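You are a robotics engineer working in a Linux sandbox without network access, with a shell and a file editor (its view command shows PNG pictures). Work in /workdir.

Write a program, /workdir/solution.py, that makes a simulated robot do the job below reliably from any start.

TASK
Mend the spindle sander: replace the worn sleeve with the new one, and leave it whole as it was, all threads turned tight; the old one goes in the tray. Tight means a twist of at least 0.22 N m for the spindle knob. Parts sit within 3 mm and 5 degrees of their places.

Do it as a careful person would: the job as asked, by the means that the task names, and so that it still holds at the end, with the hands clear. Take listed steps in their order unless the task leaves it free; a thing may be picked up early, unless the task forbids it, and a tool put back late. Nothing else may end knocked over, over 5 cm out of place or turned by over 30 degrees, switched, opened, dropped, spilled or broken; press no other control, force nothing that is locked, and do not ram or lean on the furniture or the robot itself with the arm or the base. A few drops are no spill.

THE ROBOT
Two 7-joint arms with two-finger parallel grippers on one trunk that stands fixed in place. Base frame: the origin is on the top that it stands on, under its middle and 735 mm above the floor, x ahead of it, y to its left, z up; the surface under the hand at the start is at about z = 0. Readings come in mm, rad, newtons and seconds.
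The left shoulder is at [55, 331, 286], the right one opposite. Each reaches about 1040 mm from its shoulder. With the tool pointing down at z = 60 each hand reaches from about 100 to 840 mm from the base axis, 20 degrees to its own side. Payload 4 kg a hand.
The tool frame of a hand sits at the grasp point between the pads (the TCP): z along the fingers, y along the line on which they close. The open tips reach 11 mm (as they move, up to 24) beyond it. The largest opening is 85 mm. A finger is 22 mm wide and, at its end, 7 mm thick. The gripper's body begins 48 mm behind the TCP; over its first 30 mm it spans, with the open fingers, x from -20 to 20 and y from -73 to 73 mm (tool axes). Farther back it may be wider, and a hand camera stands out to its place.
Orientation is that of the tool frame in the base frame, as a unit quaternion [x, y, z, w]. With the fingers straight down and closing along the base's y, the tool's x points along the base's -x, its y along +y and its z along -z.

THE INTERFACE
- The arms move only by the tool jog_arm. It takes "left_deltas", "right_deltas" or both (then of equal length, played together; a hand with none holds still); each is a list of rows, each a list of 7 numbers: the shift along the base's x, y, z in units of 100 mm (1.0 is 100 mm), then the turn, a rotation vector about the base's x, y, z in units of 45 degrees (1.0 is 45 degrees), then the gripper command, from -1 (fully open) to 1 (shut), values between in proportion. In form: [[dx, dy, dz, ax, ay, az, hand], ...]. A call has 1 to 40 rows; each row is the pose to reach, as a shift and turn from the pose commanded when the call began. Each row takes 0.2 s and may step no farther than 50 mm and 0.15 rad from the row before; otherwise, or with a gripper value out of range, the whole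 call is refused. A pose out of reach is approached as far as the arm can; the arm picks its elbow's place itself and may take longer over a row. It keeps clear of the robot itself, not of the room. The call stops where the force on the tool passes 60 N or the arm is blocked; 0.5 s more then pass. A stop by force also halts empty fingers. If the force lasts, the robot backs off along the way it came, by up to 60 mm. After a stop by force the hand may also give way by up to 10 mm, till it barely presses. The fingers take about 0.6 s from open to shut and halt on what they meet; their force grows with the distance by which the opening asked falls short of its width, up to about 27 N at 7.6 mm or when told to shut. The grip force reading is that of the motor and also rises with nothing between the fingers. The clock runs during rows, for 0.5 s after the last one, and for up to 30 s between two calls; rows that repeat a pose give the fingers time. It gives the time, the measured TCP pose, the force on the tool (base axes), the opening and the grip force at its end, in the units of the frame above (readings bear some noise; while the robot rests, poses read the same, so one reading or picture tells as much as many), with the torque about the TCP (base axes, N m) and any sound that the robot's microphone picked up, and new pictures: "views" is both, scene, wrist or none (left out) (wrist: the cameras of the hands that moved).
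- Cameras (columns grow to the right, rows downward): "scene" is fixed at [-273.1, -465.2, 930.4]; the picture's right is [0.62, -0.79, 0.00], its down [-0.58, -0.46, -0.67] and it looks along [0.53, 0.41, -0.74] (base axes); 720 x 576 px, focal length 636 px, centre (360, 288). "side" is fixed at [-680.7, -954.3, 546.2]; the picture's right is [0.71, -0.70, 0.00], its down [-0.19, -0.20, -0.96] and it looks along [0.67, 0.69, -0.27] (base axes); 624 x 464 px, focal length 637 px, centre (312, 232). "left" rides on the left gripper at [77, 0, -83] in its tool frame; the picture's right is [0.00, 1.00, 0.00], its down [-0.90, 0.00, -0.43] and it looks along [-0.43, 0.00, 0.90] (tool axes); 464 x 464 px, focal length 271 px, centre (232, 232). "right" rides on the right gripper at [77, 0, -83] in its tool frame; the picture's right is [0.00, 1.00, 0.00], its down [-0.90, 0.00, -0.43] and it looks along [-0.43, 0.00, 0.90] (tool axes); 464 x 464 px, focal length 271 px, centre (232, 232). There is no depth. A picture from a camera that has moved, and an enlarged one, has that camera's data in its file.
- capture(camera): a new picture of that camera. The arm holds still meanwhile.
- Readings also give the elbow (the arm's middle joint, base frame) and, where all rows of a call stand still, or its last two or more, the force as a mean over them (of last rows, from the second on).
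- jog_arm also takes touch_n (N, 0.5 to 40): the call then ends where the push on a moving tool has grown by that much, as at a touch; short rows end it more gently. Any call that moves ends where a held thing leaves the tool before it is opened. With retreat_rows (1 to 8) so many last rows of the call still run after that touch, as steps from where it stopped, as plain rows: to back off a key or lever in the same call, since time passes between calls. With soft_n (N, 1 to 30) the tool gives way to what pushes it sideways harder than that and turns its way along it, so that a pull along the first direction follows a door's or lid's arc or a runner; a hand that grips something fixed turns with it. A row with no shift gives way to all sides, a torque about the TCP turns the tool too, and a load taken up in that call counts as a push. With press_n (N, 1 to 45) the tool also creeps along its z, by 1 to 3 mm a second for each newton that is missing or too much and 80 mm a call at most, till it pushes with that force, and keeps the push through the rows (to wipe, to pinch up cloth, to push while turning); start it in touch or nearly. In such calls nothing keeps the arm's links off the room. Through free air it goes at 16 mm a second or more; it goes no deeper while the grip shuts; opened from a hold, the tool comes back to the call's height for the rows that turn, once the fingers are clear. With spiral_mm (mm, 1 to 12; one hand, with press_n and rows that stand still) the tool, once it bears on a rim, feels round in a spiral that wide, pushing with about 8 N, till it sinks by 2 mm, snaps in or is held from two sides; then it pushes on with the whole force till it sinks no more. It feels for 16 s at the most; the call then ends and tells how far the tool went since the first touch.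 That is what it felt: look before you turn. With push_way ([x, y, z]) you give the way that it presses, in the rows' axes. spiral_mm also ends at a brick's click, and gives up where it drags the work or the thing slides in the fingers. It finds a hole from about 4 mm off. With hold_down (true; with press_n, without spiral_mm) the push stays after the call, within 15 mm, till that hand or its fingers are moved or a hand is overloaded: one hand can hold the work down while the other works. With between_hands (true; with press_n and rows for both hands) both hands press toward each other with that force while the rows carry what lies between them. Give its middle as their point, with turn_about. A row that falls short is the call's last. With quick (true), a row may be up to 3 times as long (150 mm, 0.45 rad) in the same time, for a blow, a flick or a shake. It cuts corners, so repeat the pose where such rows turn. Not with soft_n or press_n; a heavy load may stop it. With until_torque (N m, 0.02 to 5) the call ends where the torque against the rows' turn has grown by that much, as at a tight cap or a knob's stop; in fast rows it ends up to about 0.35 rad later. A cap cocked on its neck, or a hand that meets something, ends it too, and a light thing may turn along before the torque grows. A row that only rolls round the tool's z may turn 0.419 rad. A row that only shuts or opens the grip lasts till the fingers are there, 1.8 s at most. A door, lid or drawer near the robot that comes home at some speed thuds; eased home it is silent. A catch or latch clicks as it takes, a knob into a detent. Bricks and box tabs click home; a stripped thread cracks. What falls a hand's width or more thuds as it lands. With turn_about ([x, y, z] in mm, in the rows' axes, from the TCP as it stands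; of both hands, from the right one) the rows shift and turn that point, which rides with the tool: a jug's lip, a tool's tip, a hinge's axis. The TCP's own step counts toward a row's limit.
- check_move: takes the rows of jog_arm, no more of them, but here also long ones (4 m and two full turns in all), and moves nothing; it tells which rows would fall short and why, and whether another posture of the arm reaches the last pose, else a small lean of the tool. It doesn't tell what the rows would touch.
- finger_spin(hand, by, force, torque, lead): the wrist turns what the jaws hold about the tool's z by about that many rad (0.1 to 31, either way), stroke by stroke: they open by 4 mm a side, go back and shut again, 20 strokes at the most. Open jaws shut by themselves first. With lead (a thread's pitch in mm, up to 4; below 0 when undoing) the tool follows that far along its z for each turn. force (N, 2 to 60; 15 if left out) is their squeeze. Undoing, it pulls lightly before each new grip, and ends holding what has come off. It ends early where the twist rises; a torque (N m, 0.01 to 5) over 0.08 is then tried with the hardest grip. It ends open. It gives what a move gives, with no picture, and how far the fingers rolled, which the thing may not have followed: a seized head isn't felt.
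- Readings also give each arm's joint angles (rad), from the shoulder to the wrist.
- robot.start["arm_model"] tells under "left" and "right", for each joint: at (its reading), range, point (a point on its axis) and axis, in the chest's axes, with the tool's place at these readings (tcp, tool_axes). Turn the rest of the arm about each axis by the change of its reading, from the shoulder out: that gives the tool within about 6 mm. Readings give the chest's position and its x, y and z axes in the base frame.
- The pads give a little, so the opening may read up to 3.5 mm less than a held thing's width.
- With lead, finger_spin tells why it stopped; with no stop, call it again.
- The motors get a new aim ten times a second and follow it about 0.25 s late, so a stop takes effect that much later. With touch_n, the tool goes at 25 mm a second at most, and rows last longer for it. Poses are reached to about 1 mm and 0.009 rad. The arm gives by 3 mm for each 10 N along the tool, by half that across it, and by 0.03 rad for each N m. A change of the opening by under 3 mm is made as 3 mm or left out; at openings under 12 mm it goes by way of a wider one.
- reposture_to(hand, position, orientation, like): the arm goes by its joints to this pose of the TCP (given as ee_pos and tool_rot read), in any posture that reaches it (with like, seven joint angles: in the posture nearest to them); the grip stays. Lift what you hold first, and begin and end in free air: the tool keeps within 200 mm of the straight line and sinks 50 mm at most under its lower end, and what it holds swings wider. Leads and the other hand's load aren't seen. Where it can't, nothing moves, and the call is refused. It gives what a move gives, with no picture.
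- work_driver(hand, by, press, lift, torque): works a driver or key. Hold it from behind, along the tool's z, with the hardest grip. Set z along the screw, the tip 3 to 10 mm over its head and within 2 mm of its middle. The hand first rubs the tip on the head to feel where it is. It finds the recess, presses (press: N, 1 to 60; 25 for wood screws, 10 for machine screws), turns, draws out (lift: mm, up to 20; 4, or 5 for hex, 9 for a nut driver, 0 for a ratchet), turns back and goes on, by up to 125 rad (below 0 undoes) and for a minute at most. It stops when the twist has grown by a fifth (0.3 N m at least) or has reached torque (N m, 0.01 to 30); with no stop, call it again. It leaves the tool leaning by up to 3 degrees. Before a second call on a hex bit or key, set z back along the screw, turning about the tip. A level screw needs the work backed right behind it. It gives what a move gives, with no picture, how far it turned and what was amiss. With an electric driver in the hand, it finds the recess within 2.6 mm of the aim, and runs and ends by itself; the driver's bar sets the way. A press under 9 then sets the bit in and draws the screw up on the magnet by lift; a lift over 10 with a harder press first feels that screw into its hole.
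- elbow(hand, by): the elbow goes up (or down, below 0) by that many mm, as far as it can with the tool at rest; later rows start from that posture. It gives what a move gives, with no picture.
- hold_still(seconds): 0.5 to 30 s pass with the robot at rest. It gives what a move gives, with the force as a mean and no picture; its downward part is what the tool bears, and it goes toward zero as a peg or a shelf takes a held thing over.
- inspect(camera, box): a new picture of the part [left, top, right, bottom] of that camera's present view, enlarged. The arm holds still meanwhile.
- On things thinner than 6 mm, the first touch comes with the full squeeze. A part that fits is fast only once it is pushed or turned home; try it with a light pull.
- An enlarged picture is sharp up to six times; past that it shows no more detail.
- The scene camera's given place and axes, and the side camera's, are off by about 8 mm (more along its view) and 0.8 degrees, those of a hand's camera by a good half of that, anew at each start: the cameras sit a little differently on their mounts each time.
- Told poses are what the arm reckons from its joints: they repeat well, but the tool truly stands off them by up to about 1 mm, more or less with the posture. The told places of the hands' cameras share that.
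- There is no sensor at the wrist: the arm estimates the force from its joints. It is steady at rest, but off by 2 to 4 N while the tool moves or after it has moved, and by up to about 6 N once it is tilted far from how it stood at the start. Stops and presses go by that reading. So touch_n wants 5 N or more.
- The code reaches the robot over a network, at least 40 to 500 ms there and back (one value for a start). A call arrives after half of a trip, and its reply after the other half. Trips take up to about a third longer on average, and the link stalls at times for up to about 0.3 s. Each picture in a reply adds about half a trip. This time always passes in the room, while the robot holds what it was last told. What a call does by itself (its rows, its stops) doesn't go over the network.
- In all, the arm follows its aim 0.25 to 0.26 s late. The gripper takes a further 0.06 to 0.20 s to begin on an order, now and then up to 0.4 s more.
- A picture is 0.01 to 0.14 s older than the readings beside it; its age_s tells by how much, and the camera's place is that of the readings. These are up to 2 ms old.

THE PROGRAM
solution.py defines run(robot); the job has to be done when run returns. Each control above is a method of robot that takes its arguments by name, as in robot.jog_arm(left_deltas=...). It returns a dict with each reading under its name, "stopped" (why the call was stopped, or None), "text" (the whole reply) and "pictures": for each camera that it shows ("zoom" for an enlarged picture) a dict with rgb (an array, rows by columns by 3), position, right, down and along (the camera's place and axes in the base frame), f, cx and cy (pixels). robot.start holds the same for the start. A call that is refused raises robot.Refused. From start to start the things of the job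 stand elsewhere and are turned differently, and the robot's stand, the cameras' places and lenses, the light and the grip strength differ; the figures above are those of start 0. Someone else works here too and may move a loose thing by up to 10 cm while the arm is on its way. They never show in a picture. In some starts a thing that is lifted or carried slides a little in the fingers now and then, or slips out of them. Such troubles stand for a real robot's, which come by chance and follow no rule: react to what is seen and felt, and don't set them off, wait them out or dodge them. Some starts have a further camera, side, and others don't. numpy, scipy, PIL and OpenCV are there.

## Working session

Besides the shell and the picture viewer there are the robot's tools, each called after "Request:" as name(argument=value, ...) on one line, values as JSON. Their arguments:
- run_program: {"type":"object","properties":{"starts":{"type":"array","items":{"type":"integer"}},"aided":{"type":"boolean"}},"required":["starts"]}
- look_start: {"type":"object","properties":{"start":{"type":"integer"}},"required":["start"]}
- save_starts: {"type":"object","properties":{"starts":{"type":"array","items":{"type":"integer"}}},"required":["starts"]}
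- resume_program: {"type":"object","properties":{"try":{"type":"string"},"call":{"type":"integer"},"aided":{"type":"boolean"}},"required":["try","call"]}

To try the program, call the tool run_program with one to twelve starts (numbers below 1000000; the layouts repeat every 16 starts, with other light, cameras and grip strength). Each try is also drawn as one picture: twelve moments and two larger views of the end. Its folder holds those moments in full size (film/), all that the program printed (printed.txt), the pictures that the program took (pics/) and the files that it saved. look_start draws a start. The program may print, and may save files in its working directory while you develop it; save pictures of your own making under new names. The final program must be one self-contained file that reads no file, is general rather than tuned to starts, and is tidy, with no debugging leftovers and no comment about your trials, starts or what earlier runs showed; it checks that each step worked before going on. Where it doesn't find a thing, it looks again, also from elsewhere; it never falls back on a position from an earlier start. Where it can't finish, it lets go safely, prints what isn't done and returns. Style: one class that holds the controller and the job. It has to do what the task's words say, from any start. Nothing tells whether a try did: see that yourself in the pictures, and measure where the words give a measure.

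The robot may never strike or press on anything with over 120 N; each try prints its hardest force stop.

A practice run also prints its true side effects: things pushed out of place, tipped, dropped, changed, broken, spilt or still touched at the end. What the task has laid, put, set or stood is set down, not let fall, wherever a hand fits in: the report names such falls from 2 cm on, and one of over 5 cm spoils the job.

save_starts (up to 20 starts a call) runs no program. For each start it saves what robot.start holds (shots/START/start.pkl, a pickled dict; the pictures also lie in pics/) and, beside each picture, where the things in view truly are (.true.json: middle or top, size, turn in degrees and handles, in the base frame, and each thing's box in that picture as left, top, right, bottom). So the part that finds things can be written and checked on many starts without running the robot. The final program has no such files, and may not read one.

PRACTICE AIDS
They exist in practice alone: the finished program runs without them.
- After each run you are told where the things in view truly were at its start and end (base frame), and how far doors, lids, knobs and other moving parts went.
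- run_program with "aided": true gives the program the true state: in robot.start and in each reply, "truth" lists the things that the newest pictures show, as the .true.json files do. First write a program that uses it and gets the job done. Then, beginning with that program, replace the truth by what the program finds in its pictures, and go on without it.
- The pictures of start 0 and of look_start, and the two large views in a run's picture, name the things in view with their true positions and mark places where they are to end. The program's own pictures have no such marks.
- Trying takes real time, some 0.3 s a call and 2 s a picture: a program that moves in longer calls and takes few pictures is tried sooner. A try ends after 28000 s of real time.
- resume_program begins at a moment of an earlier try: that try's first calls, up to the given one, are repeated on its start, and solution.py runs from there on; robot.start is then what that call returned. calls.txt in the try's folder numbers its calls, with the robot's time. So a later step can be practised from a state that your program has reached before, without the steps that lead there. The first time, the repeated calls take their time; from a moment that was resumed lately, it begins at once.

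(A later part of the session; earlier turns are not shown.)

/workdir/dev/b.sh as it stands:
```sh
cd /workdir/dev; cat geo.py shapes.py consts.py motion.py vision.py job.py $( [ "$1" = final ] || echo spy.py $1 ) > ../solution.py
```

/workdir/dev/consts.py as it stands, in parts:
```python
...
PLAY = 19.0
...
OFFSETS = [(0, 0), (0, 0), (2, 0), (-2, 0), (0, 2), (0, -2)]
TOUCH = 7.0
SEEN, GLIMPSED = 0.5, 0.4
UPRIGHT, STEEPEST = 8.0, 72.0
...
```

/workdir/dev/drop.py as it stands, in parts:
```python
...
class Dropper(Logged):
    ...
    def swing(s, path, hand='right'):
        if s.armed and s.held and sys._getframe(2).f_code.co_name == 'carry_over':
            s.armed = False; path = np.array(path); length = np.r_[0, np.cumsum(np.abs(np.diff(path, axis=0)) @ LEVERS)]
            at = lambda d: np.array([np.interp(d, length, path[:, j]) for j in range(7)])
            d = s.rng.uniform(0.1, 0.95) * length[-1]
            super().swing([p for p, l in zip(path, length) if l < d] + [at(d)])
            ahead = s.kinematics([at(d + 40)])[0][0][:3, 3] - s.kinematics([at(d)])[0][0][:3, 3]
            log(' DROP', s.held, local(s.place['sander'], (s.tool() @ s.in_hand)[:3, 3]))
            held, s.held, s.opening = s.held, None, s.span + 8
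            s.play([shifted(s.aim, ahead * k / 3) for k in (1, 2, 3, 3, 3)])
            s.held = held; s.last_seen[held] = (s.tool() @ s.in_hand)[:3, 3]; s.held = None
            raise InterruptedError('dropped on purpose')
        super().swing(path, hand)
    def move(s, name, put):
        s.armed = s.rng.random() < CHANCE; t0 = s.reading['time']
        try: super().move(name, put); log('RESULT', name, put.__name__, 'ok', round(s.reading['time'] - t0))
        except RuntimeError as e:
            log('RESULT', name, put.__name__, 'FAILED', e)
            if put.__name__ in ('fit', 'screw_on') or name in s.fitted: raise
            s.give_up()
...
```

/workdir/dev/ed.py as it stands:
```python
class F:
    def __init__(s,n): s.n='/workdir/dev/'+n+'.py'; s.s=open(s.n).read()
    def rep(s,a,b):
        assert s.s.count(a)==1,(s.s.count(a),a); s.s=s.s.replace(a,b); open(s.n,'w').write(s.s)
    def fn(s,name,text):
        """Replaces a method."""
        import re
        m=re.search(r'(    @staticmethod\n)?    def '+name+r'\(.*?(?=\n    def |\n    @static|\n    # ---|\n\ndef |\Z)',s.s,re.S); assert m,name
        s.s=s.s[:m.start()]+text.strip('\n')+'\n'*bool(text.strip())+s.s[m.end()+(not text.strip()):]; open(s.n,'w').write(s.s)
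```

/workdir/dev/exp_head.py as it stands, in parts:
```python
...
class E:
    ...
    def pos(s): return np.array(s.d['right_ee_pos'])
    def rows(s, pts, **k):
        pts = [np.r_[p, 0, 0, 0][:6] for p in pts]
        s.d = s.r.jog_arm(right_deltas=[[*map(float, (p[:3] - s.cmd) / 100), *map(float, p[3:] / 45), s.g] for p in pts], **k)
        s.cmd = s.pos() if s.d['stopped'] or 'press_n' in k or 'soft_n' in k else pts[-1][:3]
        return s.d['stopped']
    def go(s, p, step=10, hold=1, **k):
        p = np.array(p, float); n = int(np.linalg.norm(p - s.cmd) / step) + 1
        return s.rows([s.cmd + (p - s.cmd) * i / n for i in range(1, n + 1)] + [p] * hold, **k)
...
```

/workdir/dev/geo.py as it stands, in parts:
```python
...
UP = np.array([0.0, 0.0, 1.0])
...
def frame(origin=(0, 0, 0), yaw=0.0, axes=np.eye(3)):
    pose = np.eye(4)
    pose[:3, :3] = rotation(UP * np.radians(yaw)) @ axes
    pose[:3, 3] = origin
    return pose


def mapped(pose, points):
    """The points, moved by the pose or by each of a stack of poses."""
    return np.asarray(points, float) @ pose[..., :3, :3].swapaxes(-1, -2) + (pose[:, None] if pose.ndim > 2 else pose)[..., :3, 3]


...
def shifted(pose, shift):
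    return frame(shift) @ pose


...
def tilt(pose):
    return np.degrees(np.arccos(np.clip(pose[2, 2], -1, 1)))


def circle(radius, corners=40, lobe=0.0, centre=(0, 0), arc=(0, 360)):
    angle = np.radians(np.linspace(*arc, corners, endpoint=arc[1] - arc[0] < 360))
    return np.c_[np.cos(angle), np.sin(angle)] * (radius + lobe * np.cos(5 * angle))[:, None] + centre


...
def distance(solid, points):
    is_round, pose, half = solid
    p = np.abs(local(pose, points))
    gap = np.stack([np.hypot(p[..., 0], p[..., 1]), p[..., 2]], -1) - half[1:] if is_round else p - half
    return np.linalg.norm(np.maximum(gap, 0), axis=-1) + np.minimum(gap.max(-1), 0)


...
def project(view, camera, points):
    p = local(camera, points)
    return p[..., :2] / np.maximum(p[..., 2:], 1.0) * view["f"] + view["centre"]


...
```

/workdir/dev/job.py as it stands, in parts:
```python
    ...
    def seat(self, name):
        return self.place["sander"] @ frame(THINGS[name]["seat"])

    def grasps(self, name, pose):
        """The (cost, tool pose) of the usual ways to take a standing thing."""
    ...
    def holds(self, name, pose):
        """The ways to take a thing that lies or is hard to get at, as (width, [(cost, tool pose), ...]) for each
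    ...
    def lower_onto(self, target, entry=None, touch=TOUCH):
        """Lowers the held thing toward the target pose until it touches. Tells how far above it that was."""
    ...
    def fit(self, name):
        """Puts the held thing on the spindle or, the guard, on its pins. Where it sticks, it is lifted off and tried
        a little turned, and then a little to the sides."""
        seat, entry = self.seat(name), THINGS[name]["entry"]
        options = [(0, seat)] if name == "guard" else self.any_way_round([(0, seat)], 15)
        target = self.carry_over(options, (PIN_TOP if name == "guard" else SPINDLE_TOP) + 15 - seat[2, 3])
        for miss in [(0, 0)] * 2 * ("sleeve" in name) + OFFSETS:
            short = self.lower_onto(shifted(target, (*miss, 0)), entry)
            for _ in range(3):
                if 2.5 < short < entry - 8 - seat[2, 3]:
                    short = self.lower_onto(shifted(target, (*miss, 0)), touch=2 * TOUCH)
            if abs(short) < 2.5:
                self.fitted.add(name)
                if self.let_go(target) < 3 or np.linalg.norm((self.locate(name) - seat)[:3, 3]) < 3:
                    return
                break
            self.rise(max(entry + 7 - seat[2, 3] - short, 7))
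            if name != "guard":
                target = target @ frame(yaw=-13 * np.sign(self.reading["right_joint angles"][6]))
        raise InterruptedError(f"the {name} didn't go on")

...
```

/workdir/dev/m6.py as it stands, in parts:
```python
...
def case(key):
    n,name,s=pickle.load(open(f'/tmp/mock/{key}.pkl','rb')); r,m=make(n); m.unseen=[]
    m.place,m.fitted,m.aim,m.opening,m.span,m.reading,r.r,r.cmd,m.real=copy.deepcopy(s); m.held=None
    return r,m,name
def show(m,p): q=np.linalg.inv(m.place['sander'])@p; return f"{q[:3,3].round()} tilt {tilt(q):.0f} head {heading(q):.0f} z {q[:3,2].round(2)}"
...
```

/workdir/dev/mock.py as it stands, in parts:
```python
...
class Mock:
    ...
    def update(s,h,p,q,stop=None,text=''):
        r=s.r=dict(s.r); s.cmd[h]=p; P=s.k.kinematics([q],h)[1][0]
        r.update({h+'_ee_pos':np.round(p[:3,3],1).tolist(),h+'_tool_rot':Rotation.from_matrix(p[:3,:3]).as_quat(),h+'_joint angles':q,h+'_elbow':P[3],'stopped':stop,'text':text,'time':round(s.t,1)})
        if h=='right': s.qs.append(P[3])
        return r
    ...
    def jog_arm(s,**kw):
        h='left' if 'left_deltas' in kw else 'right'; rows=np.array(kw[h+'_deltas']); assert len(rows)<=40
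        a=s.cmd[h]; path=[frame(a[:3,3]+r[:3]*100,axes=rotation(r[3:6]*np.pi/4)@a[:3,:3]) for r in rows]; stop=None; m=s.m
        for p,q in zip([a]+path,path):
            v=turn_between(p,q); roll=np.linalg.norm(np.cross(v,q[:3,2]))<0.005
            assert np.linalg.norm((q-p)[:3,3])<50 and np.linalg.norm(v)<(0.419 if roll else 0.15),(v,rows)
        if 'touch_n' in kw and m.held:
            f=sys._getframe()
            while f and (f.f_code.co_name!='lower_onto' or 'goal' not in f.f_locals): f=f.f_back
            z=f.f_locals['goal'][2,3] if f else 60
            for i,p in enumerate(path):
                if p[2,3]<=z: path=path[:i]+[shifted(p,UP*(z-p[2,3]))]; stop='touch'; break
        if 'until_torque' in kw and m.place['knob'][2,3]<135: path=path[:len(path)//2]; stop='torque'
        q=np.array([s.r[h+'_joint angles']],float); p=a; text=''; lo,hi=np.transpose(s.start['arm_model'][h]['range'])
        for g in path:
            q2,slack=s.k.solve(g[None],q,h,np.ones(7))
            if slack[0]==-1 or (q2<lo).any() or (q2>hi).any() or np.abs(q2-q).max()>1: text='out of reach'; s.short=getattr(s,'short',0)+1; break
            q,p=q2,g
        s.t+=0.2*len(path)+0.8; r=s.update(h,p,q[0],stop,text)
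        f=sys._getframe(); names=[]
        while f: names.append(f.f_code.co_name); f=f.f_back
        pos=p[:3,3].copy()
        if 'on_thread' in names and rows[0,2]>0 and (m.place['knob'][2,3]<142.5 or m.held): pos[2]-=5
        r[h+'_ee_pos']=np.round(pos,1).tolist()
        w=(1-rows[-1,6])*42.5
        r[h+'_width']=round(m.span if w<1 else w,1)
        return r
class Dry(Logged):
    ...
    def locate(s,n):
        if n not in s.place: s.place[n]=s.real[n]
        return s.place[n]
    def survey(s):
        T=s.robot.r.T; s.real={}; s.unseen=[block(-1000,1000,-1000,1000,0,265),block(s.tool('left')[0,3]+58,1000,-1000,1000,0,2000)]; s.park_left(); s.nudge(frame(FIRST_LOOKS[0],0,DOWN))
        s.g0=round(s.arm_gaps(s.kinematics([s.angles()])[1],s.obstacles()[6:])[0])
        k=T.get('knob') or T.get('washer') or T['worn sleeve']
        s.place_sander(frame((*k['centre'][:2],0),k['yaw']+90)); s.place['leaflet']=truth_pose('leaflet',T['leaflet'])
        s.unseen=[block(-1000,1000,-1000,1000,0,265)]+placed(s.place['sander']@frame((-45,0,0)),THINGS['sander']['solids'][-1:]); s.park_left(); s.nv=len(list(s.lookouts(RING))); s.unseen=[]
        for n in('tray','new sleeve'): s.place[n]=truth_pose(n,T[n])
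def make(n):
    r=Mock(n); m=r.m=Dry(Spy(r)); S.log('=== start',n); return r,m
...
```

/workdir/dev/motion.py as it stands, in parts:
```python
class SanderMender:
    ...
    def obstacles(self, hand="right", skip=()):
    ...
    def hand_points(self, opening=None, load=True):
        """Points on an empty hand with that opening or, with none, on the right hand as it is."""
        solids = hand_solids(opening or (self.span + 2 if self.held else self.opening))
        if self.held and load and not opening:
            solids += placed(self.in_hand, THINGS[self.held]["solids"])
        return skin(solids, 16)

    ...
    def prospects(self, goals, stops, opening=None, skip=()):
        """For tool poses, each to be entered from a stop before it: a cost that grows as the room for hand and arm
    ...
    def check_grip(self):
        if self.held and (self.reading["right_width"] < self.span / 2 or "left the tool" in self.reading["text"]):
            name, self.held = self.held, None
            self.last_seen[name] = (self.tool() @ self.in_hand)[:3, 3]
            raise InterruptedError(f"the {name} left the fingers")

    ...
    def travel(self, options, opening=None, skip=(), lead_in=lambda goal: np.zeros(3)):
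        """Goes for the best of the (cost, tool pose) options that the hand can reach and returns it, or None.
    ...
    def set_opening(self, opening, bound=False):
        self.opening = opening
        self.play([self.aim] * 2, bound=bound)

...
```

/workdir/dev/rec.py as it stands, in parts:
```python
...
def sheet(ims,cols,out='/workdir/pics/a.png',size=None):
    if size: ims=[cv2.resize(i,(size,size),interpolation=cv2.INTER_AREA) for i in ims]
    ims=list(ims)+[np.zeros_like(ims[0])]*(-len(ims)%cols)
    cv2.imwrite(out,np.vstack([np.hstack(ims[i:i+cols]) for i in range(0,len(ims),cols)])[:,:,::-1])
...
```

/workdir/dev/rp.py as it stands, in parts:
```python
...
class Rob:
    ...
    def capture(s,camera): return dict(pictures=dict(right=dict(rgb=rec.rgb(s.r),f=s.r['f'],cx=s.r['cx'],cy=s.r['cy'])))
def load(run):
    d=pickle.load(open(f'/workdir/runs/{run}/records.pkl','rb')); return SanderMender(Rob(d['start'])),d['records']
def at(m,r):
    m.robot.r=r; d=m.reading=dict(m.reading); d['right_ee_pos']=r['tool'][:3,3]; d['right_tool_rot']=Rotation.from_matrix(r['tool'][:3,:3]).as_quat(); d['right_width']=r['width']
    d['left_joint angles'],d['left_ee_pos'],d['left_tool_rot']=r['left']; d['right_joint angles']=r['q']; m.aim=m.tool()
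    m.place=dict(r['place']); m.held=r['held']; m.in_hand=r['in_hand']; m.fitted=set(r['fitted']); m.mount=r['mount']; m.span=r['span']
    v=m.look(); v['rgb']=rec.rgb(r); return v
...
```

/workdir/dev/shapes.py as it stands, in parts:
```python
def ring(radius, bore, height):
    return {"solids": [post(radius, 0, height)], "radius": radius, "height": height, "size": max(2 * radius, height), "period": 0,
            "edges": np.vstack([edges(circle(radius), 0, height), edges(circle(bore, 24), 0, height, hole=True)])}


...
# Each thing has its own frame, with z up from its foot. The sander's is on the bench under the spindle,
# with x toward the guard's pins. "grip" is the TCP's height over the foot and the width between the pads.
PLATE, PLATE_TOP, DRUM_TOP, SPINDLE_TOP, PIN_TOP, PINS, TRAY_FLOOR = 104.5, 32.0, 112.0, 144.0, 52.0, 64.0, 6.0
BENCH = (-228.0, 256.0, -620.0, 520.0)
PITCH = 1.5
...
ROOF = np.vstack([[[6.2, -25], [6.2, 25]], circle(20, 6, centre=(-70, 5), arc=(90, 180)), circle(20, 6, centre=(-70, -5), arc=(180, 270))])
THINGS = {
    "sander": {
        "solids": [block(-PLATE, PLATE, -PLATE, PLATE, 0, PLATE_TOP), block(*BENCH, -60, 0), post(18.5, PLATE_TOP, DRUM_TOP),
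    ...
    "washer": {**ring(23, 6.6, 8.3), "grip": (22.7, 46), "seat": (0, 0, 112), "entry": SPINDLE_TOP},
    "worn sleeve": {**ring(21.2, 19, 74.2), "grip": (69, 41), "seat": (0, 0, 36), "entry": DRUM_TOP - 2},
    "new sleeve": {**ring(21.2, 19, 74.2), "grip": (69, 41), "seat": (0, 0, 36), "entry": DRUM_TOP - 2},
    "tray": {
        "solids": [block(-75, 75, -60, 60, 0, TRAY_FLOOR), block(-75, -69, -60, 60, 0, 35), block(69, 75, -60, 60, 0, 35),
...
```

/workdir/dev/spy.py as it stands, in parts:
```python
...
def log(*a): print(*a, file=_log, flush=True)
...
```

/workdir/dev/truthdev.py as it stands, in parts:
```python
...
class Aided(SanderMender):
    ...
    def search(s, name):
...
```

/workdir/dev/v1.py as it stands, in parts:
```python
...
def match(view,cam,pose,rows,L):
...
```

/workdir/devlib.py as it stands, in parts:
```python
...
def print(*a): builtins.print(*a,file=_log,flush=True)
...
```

Request:
resume_program(try="036_start50", call=185, aided=true)

```text
start 50: the program ran to its end; ended at 393 s after 23 calls; force stops 0; side effects: none; picture: runs/039_start50/film.png
truly, at the start (base frame, mm): new sleeve middle [95.0, -87.0, 37.0], turned -84.0 degrees; drum washer middle [186.0, 132.0, 116.0], turned -96.0 degrees; brass collar middle [186.0, 132.0, 127.0], turned -96.0 degrees; spindle guard middle [218.0, 129.0, 101.0], turned -96.0 degrees; spindle knob middle [186.0, 132.0, 147.0], turned -96.0 degrees; worn sleeve middle [186.0, 132.0, 73.0], turned -96.0 degrees; worn tray top [268.0, 360.0, 6.0], turned -96.0 degrees; leaflet middle [279.0, -214.0, 133.0], turned -95.0 degrees; tray middle [268.0, 360.0, 18.0], turned -96.0 degrees
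truly, at the end (base frame, mm): rubber drum middle [186.0, 132.0, 74.0], turned -96.0 degrees; new sleeve middle [184.0, 132.0, 141.0], turned -96.0 degrees; drum washer middle [347.0, 84.0, 4.0], turned -141.0 degrees; brass collar middle [192.0, 57.0, 39.0], turned -141.0 degrees; spindle guard middle [326.0, 178.0, 69.0], turned -97.0 degrees; spindle knob middle [120.0, 80.0, 45.0], turned 75.0 degrees; worn sleeve middle [266.0, 361.0, 43.0], turned -97.0 degrees; worn tray top [268.0, 360.0, 6.0], turned -96.0 degrees; tray middle [268.0, 360.0, 18.0], turned -96.0 degrees; leaflet middle [279.0, -214.0, 133.0], turned -95.0 degrees
full grip 7 N [ 0.7 -1.2 75.4] F [-1.3 -1.3  1.9] T [0.08, -0.41, -0.17] w 38.1
full grip 14 N [ 0.9 -0.5 73.3] F [-0.4 -0.7  2.6] T [0.03, -0.28, -0.12] w 39.3
full grip 22 N [ 0.3 -0.9 58.3] F [-1.3 -1.   7.7] T [0.14, -0.42, -0.14] w 39.3
opening 35 grip 13.7 [ 0.2 -1.4 79.8] F [-0.5 -1.2  1.1] T [0.05, -0.2, -0.13] w 39.3
  7 N [ 0.2 -0.6 72.2] F [-0.9 -1.6  1.6] T [0.24, -0.33, -0.29] w 39.3
opening 38 grip 1.7 [-0.2 -1.5 80.1] F [-0.4  0.2  0.4] T [-0.14, -0.14, -0.17] w 39.3
  7 N [ 0.4 -1.  56.4] F [-0.6  0.7  2.1] T [0.14, -0.33, -0.15] w 39.3
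opening 39.5 grip 0.2 [-0.5 -1.7 80.3] F [-1.9 -1.5 -0.5] T [0.23, -0.2, -0.14] w 40.0
  7 N [-0.1 -1.1 55.7] F [-0.5 -0.4  1.3] T [0.15, -0.19, -0.1] w 40.0
opening 41 grip 0.1 [ 0.  -1.3 80.3] F [-0.4 -2.2  0.7] T [0.28, -0.18, -0.27] w 39.6
  7 N [-0.3 -0.8 55.4] F [-1.5 -1.5  2.6] T [0.13, -0.5, -0.17] w 40.0
[{'name': 'rubber drum', 'centre': [186.0, 132.0, 74.0], 'size': [37.0, 37.0, 76.0], 'yaw': -96.0, 'tilt': 0, 'foot_top_z': [36.0, 112.0]}, {'name': 'new sleeve', 'centre': [184.0, 132.0, 141.0], 'size': [43.0, 43.0, 74.0], 'yaw': -96.0, 'tilt': 3, 'foot_top_z': [103.0, 180.0]}]
```

```bash
cd /workdir; python - <<'EOF'
import glob,re
for f in sorted(glob.glob('runs/0[23][5679]*/log.txt')):
    L=open(f).read().split('\n'); out={}
    for i,l in enumerate(L):
        m=re.match(r' (gauge|SLID) (\w+)',l)
        if m:
            for k in range(i-1,0,-1):
                w=re.search(r' w=([\d.]+)',L[k])
                if w: out.setdefault(m[2],[]).append(float(w[1])); break
    if 'new' in out: print(f.split('/')[1],*[f"{k}:{v[0]}" for k,v in out.items() if k!='new' and k!='worn'],'worn',out['worn'][:4],'new',out['new'][:5])
EOF
cat dev/exp_head.py - > solution.py <<'EOF'
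def run(robot):
    e = E(robot)
    def opening(w):
        e.g = max(min(1 - 2 * w / 85, 1), -1); e.rows([e.cmd] * 4); print(f'ask {w} reads {e.d["right_width"]} grip {e.d["right_finger_force"]}', e.pos())
    for w in (50, 46, 43, 40, 37, 34, 31, 0, 35, 38, 41, 44, 60, 41, 60, 39, 60, 37, 60, 35, 60, 0, 60, 0): opening(w)
EOF
sed -n '175,177p' runs/036_start50/calls.txt
```

```text
027_start20 guard:50.0 knob:38.0 collar:26.0 washer:46.0 worn [40.3, 40.3] new [41.2, 41.2]
027_start21 guard:49.9 knob:38.1 collar:26.0 washer:46.0 worn [40.0, 40.0] new [39.2, 39.2, 40.0, 40.0, 40.0]
027_start23 guard:50.0 knob:38.1 collar:26.0 washer:46.1 worn [40.0, 40.0] new [40.8, 40.8, 40.8, 40.8, 40.0]
027_start28 guard:49.9 knob:38.0 collar:26.1 washer:46.1 worn [39.7, 39.7] new [39.7, 39.7, 39.1, 40.0, 40.0]
027_start29 guard:50.1 knob:38.1 collar:26.1 washer:45.9 worn [40.5, 40.5] new [41.1, 41.1]
027_start33 guard:50.1 knob:38.1 collar:26.1 washer:45.9 worn [39.9, 39.9] new [41.1, 41.1]
029_start40 guard:50.2 knob:38.0 collar:25.8 washer:46.0 worn [40.3, 40.3, 40.3] new [41.0, 41.0, 41.0]
029_start41 guard:49.9 knob:37.9 collar:25.9 washer:46.1 worn [40.1, 40.1, 40.1] new [41.3, 41.3, 41.3]
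029_start42 guard:49.9 knob:38.1 collar:25.9 washer:46.1 worn [39.7, 39.7, 39.7] new [40.6, 40.6, 40.6, 40.6]
029_start45 guard:50.0 knob:38.0 collar:26.0 washer:46.0 worn [40.4, 40.4, 40.4] new [41.2, 41.2, 41.2]
035_start2003 guard:50.0 knob:38.4 collar:25.2 washer:44.4 worn [40.0, 40.0, 40.0] new [41.2, 41.2, 41.2, 42.0]
035_start43 guard:50.0 knob:38.1 collar:25.2 washer:44.4 worn [40.2, 40.2, 40.2] new [40.2, 40.2, 40.2]
035_start44 guard:50.0 knob:38.0 collar:25.9 washer:44.5 worn [40.0, 40.0, 40.0] new [41.6, 41.6, 41.6, 41.6]
035_start46 guard:49.9 knob:38.1 collar:25.3 washer:46.1 worn [40.3, 40.3, 40.3] new [40.8, 40.8, 40.8, 40.3]
036_start50 guard:50.0 knob:38.1 collar:26.0 washer:44.4 worn [39.6, 39.3, 39.3] new [39.3, 38.8, 38.8, 38.8, 38.8]
036_start51 guard:49.9 knob:38.1 collar:25.3 washer:46.0 worn [40.0, 40.0, 40.0] new [40.0, 40.0, 40.0, 40.0, 40.0]
036_start52 guard:50.1 knob:38.1 collar:25.2 washer:44.5 worn [39.5, 39.5, 39.5] new [40.9, 40.9, 40.9, 40.9]
036_start53 guard:50.0 knob:38.0 collar:25.2 washer:46.0 worn [40.0, 40.0, 40.0] new [39.5, 39.5, 39.5]
175 336.6 s jog_arm
176 336.6 s capture
177 338.1 s jog_arm
```

Request:
resume_program(try="036_start50", call=175, aided=true)

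```text
start 50: the program ran to its end; ended at 374 s after 24 calls; force stops 0; side effects: spindle sleeve is still touched; picture: runs/040_start50/film.png
truly, at the start (base frame, mm): new sleeve middle [95.0, -87.0, 37.0], turned -84.0 degrees; drum washer middle [186.0, 132.0, 116.0], turned -96.0 degrees; brass collar middle [186.0, 132.0, 127.0], turned -96.0 degrees; spindle guard middle [218.0, 129.0, 101.0], turned -96.0 degrees; spindle knob middle [186.0, 132.0, 147.0], turned -96.0 degrees; worn sleeve middle [186.0, 132.0, 73.0], turned -96.0 degrees; worn tray top [268.0, 360.0, 6.0], turned -96.0 degrees; leaflet middle [279.0, -214.0, 133.0], turned -95.0 degrees; tray middle [268.0, 360.0, 18.0], turned -96.0 degrees
truly, at the end (base frame, mm): rubber drum middle [186.0, 132.0, 74.0], turned -97.0 degrees; new sleeve middle [95.0, -87.0, 37.0], turned -85.0 degrees; drum washer middle [347.0, 84.0, 4.0], turned -141.0 degrees; brass collar middle [192.0, 57.0, 39.0], turned -141.0 degrees; spindle guard middle [326.0, 178.0, 69.0], turned -97.0 degrees; spindle knob middle [120.0, 80.0, 45.0], turned 75.0 degrees; worn sleeve middle [266.0, 361.0, 43.0], turned -97.0 degrees; worn tray top [268.0, 360.0, 6.0], turned -96.0 degrees; leaflet middle [279.0, -214.0, 133.0], turned -95.0 degrees
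ask 50 reads 50.3 grip 0.1 [ 95.2 -87.1  68.7]
ask 46 reads 46.4 grip 0.1 [ 95.2 -87.1  68.6]
ask 43 reads 43.2 grip 0.0 [ 95.2 -87.1  68.6]
ask 40 reads 41.7 grip 3.9 [ 95.2 -87.2  68.6]
ask 37 reads 41.1 grip 16.4 [ 95.2 -87.2  68.7]
ask 34 reads 41.1 grip 22.7 [ 95.2 -87.1  68.7]
ask 31 reads 40.5 grip 35.8 [ 95.3 -87.2  68.9]
ask 0 reads 40.5 grip 35.5 [ 95.3 -87.2  68.9]
ask 35 reads 40.5 grip 21.1 [ 95.3 -87.2  68.8]
ask 38 reads 40.8 grip 10.7 [ 95.3 -87.2  68.7]
ask 41 reads 41.1 grip 0.2 [ 95.3 -87.2  68.7]
ask 44 reads 44.0 grip 0.2 [ 95.3 -87.2  68.7]
ask 60 reads 60.0 grip 0.0 [ 95.3 -87.2  68.7]
ask 41 reads 41.1 grip 0.0 [ 95.3 -87.2  68.7]
ask 60 reads 60.4 grip 0.1 [ 95.3 -87.2  68.7]
ask 39 reads 40.8 grip 5.0 [ 95.3 -87.2  68.7]
ask 60 reads 60.4 grip 0.0 [ 95.3 -87.2  68.7]
ask 37 reads 40.8 grip 11.2 [ 95.3 -87.2  68.7]
ask 60 reads 60.0 grip 0.1 [ 95.3 -87.2  68.6]
ask 35 reads 40.5 grip 19.0 [ 95.3 -87.1  68.7]
ask 60 reads 60.4 grip 0.0 [ 95.3 -87.1  68.6]
ask 0 reads 38.8 grip 39.9 [ 95.4 -87.1  68.8]
ask 60 reads 59.7 grip 0.0 [ 95.4 -87.1  68.8]
ask 0 reads 38.8 grip 39.5 [ 95.5 -87.1  69. ]
```

```bash
cd /workdir; cat dev/exp_head.py - > solution.py <<'EOF'
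def run(robot):
    e = E(robot); c = np.array([186.3, 131.5, 105.0])
    def opening(w):
        e.g = max(min(1 - 2 * w / 85, 1), -1); e.rows([e.cmd] * 3); print(f'ask {w} reads {e.d["right_width"]} grip {e.d["right_finger_force"]}')
    def truth():
        r = robot.capture(camera="right"); print('   ', e.pos(), [(t['centre'], t['tilt']) for t in r["truth"] if "new" in t["name"] or "rubber" in t["name"]], e.d['right_width'], e.d["right_finger_force"])
    opening(38); e.go(e.cmd + (0, 0, 170)); truth(); e.go(c + (0, 0, 130)); truth()
    for w in (38, 35, 32, 0):
        if w < 38: opening(w)
        for miss in ((0.8, 0), (0, -0.8)):
            e.go(c + (*miss, 82), hold=2); out = []
            for n in (7, 14, 22):
                stop = e.go(c + (*miss, 45), step=2, hold=0, touch_n=n); out.append(round(e.pos()[2] - 105, 1))
                if not stop: break
            print('  ', miss, out, e.d['right_width'], e.d["right_finger_force"])
            e.go((*e.pos()[:2], 188), step=5)
        truth()
EOF
```

```text
(no output)
```

Request:
resume_program(try="036_start50", call=175, aided=true)

```text
start 50: the program ran to its end; ended at 417 s after 36 calls; force stops 0; side effects: spindle sleeve is still touched; picture: runs/041_start50/film.png
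truly, at the start (base frame, mm): new sleeve middle [95.0, -87.0, 37.0], turned -84.0 degrees; drum washer middle [186.0, 132.0, 116.0], turned -96.0 degrees; brass collar middle [186.0, 132.0, 127.0], turned -96.0 degrees; spindle guard middle [218.0, 129.0, 101.0], turned -96.0 degrees; spindle knob middle [186.0, 132.0, 147.0], turned -96.0 degrees; worn sleeve middle [186.0, 132.0, 73.0], turned -96.0 degrees; worn tray top [268.0, 360.0, 6.0], turned -96.0 degrees; leaflet middle [279.0, -214.0, 133.0], turned -95.0 degrees; tray middle [268.0, 360.0, 18.0], turned -96.0 degrees
truly, at the end (base frame, mm): rubber drum middle [186.0, 133.0, 74.0], turned -84.0 degrees; new sleeve middle [185.0, 131.0, 156.0], turned -85.0 degrees; drum washer middle [347.0, 84.0, 4.0], turned -141.0 degrees; brass collar middle [192.0, 57.0, 39.0], turned -141.0 degrees; spindle guard middle [326.0, 178.0, 69.0], turned -97.0 degrees; spindle knob middle [120.0, 80.0, 45.0], turned 75.0 degrees; worn sleeve middle [266.0, 361.0, 43.0], turned -97.0 degrees; worn tray top [268.0, 360.0, 6.0], turned -96.0 degrees; tray middle [268.0, 360.0, 18.0], turned -96.0 degrees; leaflet middle [279.0, -214.0, 133.0], turned -95.0 degrees
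ask 38 reads 41.1 grip 11.1
    [ 95.5 -87.2 239. ] [([186.0, 132.0, 74.0], 0), ([96.0, -87.0, 207.0], 0)] 41.1 11.1
    [186.4 131.5 235.1] [([186.0, 132.0, 74.0], 0), ([186.0, 132.0, 203.0], 0)] 41.1 11.3
   (0.8, 0) [np.float64(44.7)] 41.1 11.5
   (0, -0.8) [np.float64(45.5)] 41.1 11.1
    [186.7 131.7 188. ] [([186.0, 132.0, 74.0], 0), ([186.0, 132.0, 156.0], 1)] 41.1 11.2
ask 35 reads 41.1 grip 21.4
   (0.8, 0) [np.float64(44.6)] 41.1 21.7
   (0, -0.8) [np.float64(45.0)] 41.1 21.1
    [186.5 131.2 188.2] [([186.0, 133.0, 74.0], 0), ([186.0, 131.0, 156.0], 1)] 41.1 21.7
ask 32 reads 40.0 grip 36.0
   (0.8, 0) [np.float64(45.3)] 40.0 35.2
   (0, -0.8) [np.float64(45.0)] 40.0 35.7
    [185.9 131.3 188.1] [([186.0, 133.0, 74.0], 0), ([185.0, 131.0, 156.0], 1)] 40.0 34.9
ask 0 reads 40.0 grip 34.8
   (0.8, 0) [np.float64(44.7)] 40.0 34.3
   (0, -0.8) [np.float64(45.2)] 40.0 34.8
    [185.9 131.3 187.9] [([186.0, 133.0, 74.0], 0), ([185.0, 131.0, 156.0], 1)] 40.0 34.6
```

```bash
cd /workdir; python - <<'EOF'
import glob,re
for f in sorted(glob.glob('runs/0[23][569]*/log.txt')):
    L=open(f).read().split('\n'); out=[]
    for i,l in enumerate(L):
        m=re.match(r' (gauge|SLID) (washer|collar)',l)
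        if m and 'jog2' in L[i-1] and 'confirm' in L[i-2]:
            z=re.search(r'p=\[(.*?)\]',L[i-1])[1].split()[2]; out.append(f"{m[2][0]} z={z} w={re.search(r' w=([0-9.]+)',L[i-1])[1]} y={re.search(r' y=(-?[0-9]+)',L[i-1])[1]}")
    if out: print(f.split('/')[1],' | '.join(out))
EOF
grep -A6 "def close_on\|def set_opening" dev/old/v2/*.py | cut -d: -f2- | cut -c1-150 | head -20
```

```text
029_start40 c z=145.4 w=25.8 y=-96 | w z=134.7 w=46.0 y=-96 | w z=22.9 w=45.6 y=128 | c z=57.5 w=25.8 y=-96
029_start41 c z=145.1 w=25.9 y=-97 | w z=134.8 w=46.1 y=-97 | w z=22.4 w=46.1 y=128 | c z=56.9 w=25.9 y=-97
029_start42 c z=145.2 w=25.9 y=-96 | w z=134.1 w=46.1 y=-96 | w z=22.2 w=44.5 y=-81 | c z=57.2 w=25.9 y=-96
029_start45 c z=145.2 w=26.0 y=-96 | w z=134.4 w=46.0 y=-96 | w z=23.1 w=46.0 y=128 | c z=57.2 w=26.0 y=-97
035_start2003 c z=145.8 w=25.2 y=9 | w z=134.4 w=44.4 y=-51 | w z=22.7 w=44.4 y=-96 | c z=56.5 w=25.2 y=-96
035_start43 c z=145.3 w=25.2 y=8 | w z=134.8 w=44.4 y=-51 | w z=22. w=44.4 y=-52 | c z=57.1 w=25.2 y=-96
035_start44 c z=145.9 w=25.9 y=-7 | w z=134.4 w=44.5 y=-111 | w z=22.6 w=46.1 y=-51
035_start46 c z=145.3 w=25.3 y=-82 | w z=134.3 w=46.1 y=-96 | w z=23. w=46.1 y=129 | c z=57.1 w=25.3 y=-82
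036_start50 c z=146.2 w=26.0 y=-7 | w z=135.1 w=44.4 y=-82 | w z=22.1 w=44.4 y=-126 | c z=57.6 w=26.0 y=-51
036_start51 c z=145.1 w=25.3 y=8 | w z=134.2 w=46.0 y=-66 | w z=23. w=44.4 y=-97 | c z=58. w=25.3 y=-97
036_start52 c z=145.2 w=25.2 y=-82 | w z=134.8 w=44.5 y=-52 | w z=23.3 w=45.9 y=-157 | c z=57.2 w=26.0 y=-112
036_start53 c z=145.9 w=25.2 y=-81 | w z=134.9 w=46.0 y=-66 | w z=22.8 w=46.0 y=114
    def close_on(self, name):
dev/old/v2/job.py-        self.set_opening(0, bound=True)

dev/old/v2/job.py-            self.set_opening(self.span + PLAY, bound=True)
dev/old/v2/job.py-            raise InterruptedError(f"the fingers didn't close on the {name}")
dev/old/v2/job.py-

--
    def set_opening(self, opening, bound=False):
dev/old/v2/motion.py-        self.opening["right"] = opening
dev/old/v2/motion.py-        self.play([self.aim["right"]] * 2, bound=bound)
dev/old/v2/motion.py-

dev/old/v2/motion.py-        """A clear path to the goal, straight or over the top of things, from which 'then' can follow; or None."""
dev/old/v2/motion.py-        start, solids, points = self.aim[hand], self.obstacles(hand), self.hand_points(opening)
```

```bash
cd /workdir/dev; export OMP_NUM_THREADS=1 OPENBLAS_NUM_THREADS=1; cat > /tmp/e.py <<'EOF'
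import sys; sys.path.insert(0,'/workdir/dev')
from ed import F
s=F('shapes')
s.rep('''    "worn sleeve": {**ring(21.2, 19, 74.2), "grip": (69, 41), "seat": (0, 0, 36), "entry": DRUM_TOP - 2},
    "new sleeve": {**ring(21.2, 19, 74.2), "grip": (69, 41), "seat": (0, 0, 36), "entry": DRUM_TOP - 2},
''','''    "worn sleeve": SLEEVE,
    "new sleeve": SLEEVE,
''')
s.rep('THINGS = {\n','''SLEEVE = {**ring(21.2, 19, 74.2), "grip": (69, 41), "shut": 37, "seat": (0, 0, 36), "entry": DRUM_TOP - 2}
THINGS = {
''')
s.rep('''and the width between the pads.
''','''and the width between the pads.
# "shut" is how far the fingers are shut on a thing that a full squeeze would press out of round.
''')
m=F('motion')
m.rep('''        if self.held and (self.reading["right_width"] < self.span / 2 or "left the tool" in self.reading["text"]):''',
'''        if self.held and (self.reading["right_width"] < max(self.span / 2, self.opening + 1.5) or "left the tool" in self.reading["text"]):''')
j=F('job')
j.rep('''        self.set_opening(0, bound=True)
        if abs(self.reading["right_width"] - self.span) > 4:''','''        self.set_opening(THINGS[name].get("shut", 0), bound=True)
        if not max(self.span - 4, self.opening + 1.5) < self.reading["right_width"] < self.span + 4:''')
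j.rep('''        for miss in [(0, 0)] * 2 * ("sleeve" in name) + OFFSETS:
            short = self.lower_onto(shifted(target, (*miss, 0)), entry)
            for _ in range(3):
                if 2.5 < short < entry - 8 - seat[2, 3]:
                    short = self.lower_onto(shifted(target, (*miss, 0)), touch=2 * TOUCH)
''','''        entered = entry - seat[2, 3] + (1.3 if "sleeve" in name else -8)
        for miss in OFFSETS:
            short = self.lower_onto(shifted(target, (*miss, 0)), entry)
            for touch in FIRM:
                if 2.5 < short < entered:
                    short = self.lower_onto(shifted(target, (*miss, 0)), touch=touch)
''')
s=F('shapes' if 'TOUCH = 7.0' in open('/workdir/dev/shapes.py').read() else 'consts')
s.rep('TOUCH = 7.0','TOUCH, FIRM = 7.0, (14.0, 14.0, 20.0)')
EOF
python /tmp/e.py; sed -i "s/r\[h+'_width'\]=round(m.span if w<1 else w,1)/r[h+'_width']=round(m.span if w<1 or abs(w-37)<0.01 else w,1)/" mock.py
sed -i "s/sys._getframe(2).f_code.co_name == 'carry_over'/sys._getframe(3).f_code.co_name == 'carry_over'/; s/put.__name__, 'ok'/'ok'/; s/put.__name__, 'FAILED'/'FAILED'/; s/if put.__name__ in ('fit', 'screw_on') or name in s.fitted: raise/if put in (s.fit, s.screw_on) or name in s.fitted: raise/" drop.py; sh b.sh
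cat > m7.py <<'EOF'
"""Makes a mock case from a record of a real run: m7.py RUN INDEX NAME KEY"""
from m6 import *
run,i,name,key=sys.argv[1:5]; R=pickle.load(open(f'/workdir/runs/{run}/records.pkl','rb'))['records'][int(i)]
n=int(run.split('start')[1])%16; r,m=make(n); m.survey()
m.place=dict(R['place']); m.fitted=set(R['fitted']); m.real=dict(m.place); m.span=R['span']
if name not in m.place: m.real[name]=frame(eval(sys.argv[5]))
r.update('right',R['tool'],np.array(R['q'])); m.reading=r.r; m.aim=R['tool']; m.opening=R['width']
pickle.dump((n,name,copy.deepcopy((m.place,m.fitted,m.aim,m.opening,m.span,m.reading,r.r,r.cmd,m.real))),open(f'/tmp/mock/{key}.pkl','wb'))
EOF
python m7.py 036_start53 53 collar c53 "(232.7,33.4,32)"; cat > /tmp/t.py <<'EOF'
import sys; sys.path.insert(0,'/workdir/dev')
from m6 import *
r,m,name=case('c53'); P=m.place[name]=m.real[name]; print(show(m,P))
sol=m.obstacles(skip=[name]); names=['stand']*6+['left']*5+[n+str(i) for n in m.place if n!=name for i in range(len(THINGS[n]['solids']))]
out=[]
for w,opts in m.holds(name,P):
    pts=m.hand_points(w+PLAY)
    for c,t in opts:
        g=np.array([distance(s,mapped(t,pts)+3*UP).min() for s in sol]); q=np.linalg.inv(m.place['sander'])@t
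        out.append((g.min(),names[g.argmin()],pts[distance(sol[g.argmin()],mapped(t,pts)+3*UP).argmin()].round(),q[:3,2].round(2),q[:3,0].round(2)))
for o in sorted(out,key=lambda o:-o[0])[:10]: print(*o)
EOF
python /tmp/t.py
```

```text
[46.  6. 32.] tilt 0 head 6 z [0. 0. 1.]
1.416504644281595 sander5 [-11. -22.   9.] [ 0.  0. -1.] [-1.  -0.1  0. ]
0.7286506530158764 sander5 [  0. -22.   9.] [-0.1 -0.1 -1. ] [-0.8 -0.6  0.2]
0.3911538199992508 sander3 [-43.   6. -74.] [ 0.  0. -1.] [1.  0.1 0. ]
0.30156382191151465 guard3 [ -6. -72. -73.] [-0.3  0.1 -0.9] [ 0.9 -0.4 -0.3]
0.30156382191151465 guard3 [  6.  72. -73.] [-0.3  0.1 -0.9] [-0.9  0.4  0.3]
-0.06854249492380404 guard3 [-56.   6. -74.] [ 0.  0. -1.] [-0.8 -0.6  0. ]
-0.13559039145540197 sander5 [-11. -22.   9.] [-0.2 -0.  -1. ] [-1.  -0.1  0.2]
-0.13559039145540241 sander5 [11. 22.  9.] [-0.2 -0.  -1. ] [ 1.   0.1 -0.2]
-0.26333353977398133 guard0 [-30.  -6. -88.] [-0.2 -0.2 -0.9] [-0.8 -0.6  0.3]
-0.3840521837016766 new sleeve0 [ 19. -24. -44.] [ 0.  0. -1.] [-0.9  0.4  0. ]
```

```bash
cd /workdir/dev; export OMP_NUM_THREADS=1 OPENBLAS_NUM_THREADS=1; cat > /tmp/t.py <<'EOF'
import sys; sys.path.insert(0,'/workdir/dev')
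from rp import *
m,R=load('035_start44'); ims=[]
for i in (49,50,48):
    v=at(m,R[i]); im=cv2.resize(v['rgb'],None,fx=4,fy=4,interpolation=cv2.INTER_CUBIC); cam=v['tool']@m.mount
    P=[]
    for y in (-12,12):
        for p in project(v,cam,mapped(m.place['sander'],np.c_[circle(3,12,centre=(PINS,y)),np.full(12,PIN_TOP)])): cv2.circle(im,tuple(int(q) for q in (p+0.5)*4-0.5),1,(255,0,0),-1); P.append(p*4)
    c=np.mean(P,0).astype(int); im=np.pad(im,((200,200),(200,200),(0,0))); ims.append(im[c[1]:c[1]+400,c[0]:c[0]+400])
rec.sheet(ims[:2],2)
EOF
python /tmp/t.py
```

```text
(no output)
```

View /workdir/pics/a.png

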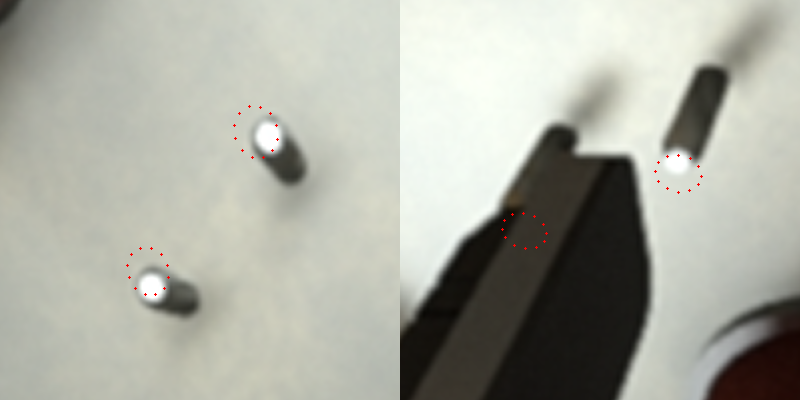

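```bash
cd /workdir/dev; export OMP_NUM_THREADS=1 OPENBLAS_NUM_THREADS=1; cat > /tmp/e.py <<'EOF'
import sys; sys.path.insert(0,'/workdir/dev')
from ed import F
m=F('motion')
m.rep('def prospects(self, goals, stops, opening=None, skip=()):','def prospects(self, goals, stops, opening=None, skip=(), least=2.5):')
m.rep('rise * UP, solids) > 2.5]','rise * UP, solids) > least]')
m.rep('def travel(self, options, opening=None, skip=(), lead_in=lambda goal: np.zeros(3)):','def travel(self, options, opening=None, lead_in=lambda goal: np.zeros(3), **limits):')
m.rep('for goal in goals]), opening, skip)','for goal in goals]), opening, **limits)')
j=F('job')
j.fn('hover_over','''
    def hover_over(self, name):
        """Brings the open hand before the thing; where room is short, with the fingers less open.
        Returns the grasp, the way back from it, and whether it is the usual one."""
        thing, pose = THINGS[name], self.locate(name)
        top = max(mapped(pose, thing["edges"][:, 0])[:, 2].max(), (SPINDLE_TOP - 5) * (name in self.fitted))
        ways = [(True, thing["grip"][1], self.grasps(name, pose))] if tilt(pose) < UPRIGHT else []
        ways += [(False, *hold) for hold in self.holds(name, pose)] if name not in self.fitted else []
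        for (play, least), (usual, width, options) in itertools.product(((PLAY, 2.5), (PLAY / 2, 0.5)), ways):
            def lead_in(grasp):
                return UP * (top + 50 - grasp[2, 3]) if usual else -60 * grasp[:3, 2]

            grasp = self.travel(options, width + play, lead_in, skip=[name], least=least)
            if grasp is not None:
                self.span = width
                return grasp, lead_in(grasp), usual
        raise RuntimeError(f"the hand has no way to the {name}")
''')
j.rep('around = np.arange(0, 180, 30) if','around = np.arange(0, 180, 15) if')
j.rep('wanted = [115 * guard]','wanted = [130 * guard]')
EOF
python /tmp/e.py; sh b.sh; python m6.py c53 m1_13 m1_14 m1_44 m1_41 f2_1 f2_5 f2_12 f1_3 f1_6 f1_11 f1_17| cut -c1-100; python mock.py 0 2 6 | cut -c1-230
```

```text
== c53 collar [46.  6. 32.] tilt 0 head 6 z [0. 0. 1.] {'sa': [0.0, 0.0], 'le': [141.0, -332.0], 'tr
  grip 26 [ 0.  0. 25.] z [ 0.  0. -1.] lean 0
  ok 1
== m1_13 washer [215. -91.   0.] tilt 0 head -90 z [0. 0. 1.] {'sa': [0.0, 0.0], 'le': [148.0, -338.
  FAIL the hand has no way to the washer 0
== m1_14 washer [197.  -2.   0.] tilt 0 head -90 z [0. 0. 1.] {'sa': [0.0, 0.0], 'le': [148.0, -338.
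  FAIL the hand has no way to the washer 0
== m1_44 washer [177. -80.   0.] tilt 0 head 90 z [0. 0. 1.] {'sa': [0.0, 0.0], 'le': [138.0, -328.0
  FAIL the hand has no way to the washer 0
== m1_41 guard [-162.  179.    0.] tilt 0 head -0 z [0. 0. 1.] {'sa': [0.0, 0.0], 'le': [107.0, -337
  FAIL the hand has no way to the guard 0
== f2_1 knob [-11. -56.  52.] tilt 90 head -135 z [-0.7  0.7  0. ] {'sa': [0.0, 0.0], 'le': [138.0, 
  FAIL the hand has no way to the knob 0
== f2_5 collar [ 34. -29.  45.] tilt 90 head -151 z [-0.9 -0.5  0. ] {'sa': [0.0, 0.0], 'le': [138.0
  FAIL the hand has no way to the collar 0
== f2_12 knob [36. 41. 41.] tilt 54 head -19 z [ 0.5 -0.6  0.6] {'sa': [0.0, 0.0], 'le': [137.0, -33
  FAIL the hand has no way to the knob 0
== f1_3 guard [35. 88. 58.] tilt 90 head -57 z [ 0.5 -0.8  0. ] {'sa': [0.0, 0.0], 'le': [148.0, -33
  FAIL the hand has no way to the guard 0
== f1_6 guard [190. -46.  26.] tilt 90 head 90 z [0. 1. 0.] {'sa': [0.0, 0.0], 'le': [148.0, -338.0]
  FAIL the hand has no way to the guard 0
== f1_11 guard [188.  52.  25.] tilt 90 head 24 z [ 0.4 -0.9  0. ] {'sa': [0.0, 0.0], 'le': [135.0, 
  FAIL the hand has no way to the guard 0
== f1_17 guard [ 70. -56.  58.] tilt 90 head 105 z [-0.3  1.   0. ] {'sa': [0.0, 0.0], 'le': [126.0,
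  FAIL the hand has no way to the guard 0
0 ok 6 576 s cpu 13 elb u -213.0 49.0 g0 25 short 0 top 168 L [ 65 347 706] {gu: [165, 60, -7], kn: [-60, 60], co: [45, -75], wa: [-90, 150], wo: [54, 235]}
2 ok 6 567 s cpu 12 elb u -201.0 71.0 g0 25 short 0 top 194 L [ 65 347 706] {gu: [165, 60, -7], kn: [-60, -60], co: [30, -75], wa: [150, -45], wo: [54, 235]}
6 ok 6 576 s cpu 12 elb u -201.0 87.0 g0 25 short 0 top 339 L [ 65 347 706] {gu: [165, 60, -7], kn: [-60, -60], co: [15, -75], wa: [180, -30], wo: [54, 235]}
```

```bash
cd /workdir/dev; sh b.sh drop.py; cat > evd.sh <<'EOF'
# drop-run summary: evd.sh RUN [lines]
for f in /workdir/runs/$1*/log.txt; do echo "== $(basename $(dirname $f))"; grep -E "^ ?(DROP|RESULT|EXAMINE|INTERRUPTED|STAND_UP|REFUSED|CRASH|MOVED|SHORT|SLID)" $f | grep -v "on purpose" | sed -E 's/ +/ /g; s/\[ /[/g; s/ \]/]/g; s/INTERRUPTED in [a-z_]+ /!/; s/RESULT [a-z ]+ ok/OK/; s/^ EXAMINE [a-z ]+ (True|False)/ EX \1/; s/True //; s/ False err/ e/; s/STAND_UP.*/UP/; s/(SLID|SHORT|MOVED) [a-z ]+ /\1 /; s/(SLID #[0-9]+) [0-9.]+ /\1 /; s/\.[0-9]?([] ])/\1/g' | cut -c1-70 | uniq -c | sed -E 's/^ +1 //; s/^ +//' | head -${2:-70} | tr '\n' '|'; echo; done
EOF
```

```text
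(no output)
```

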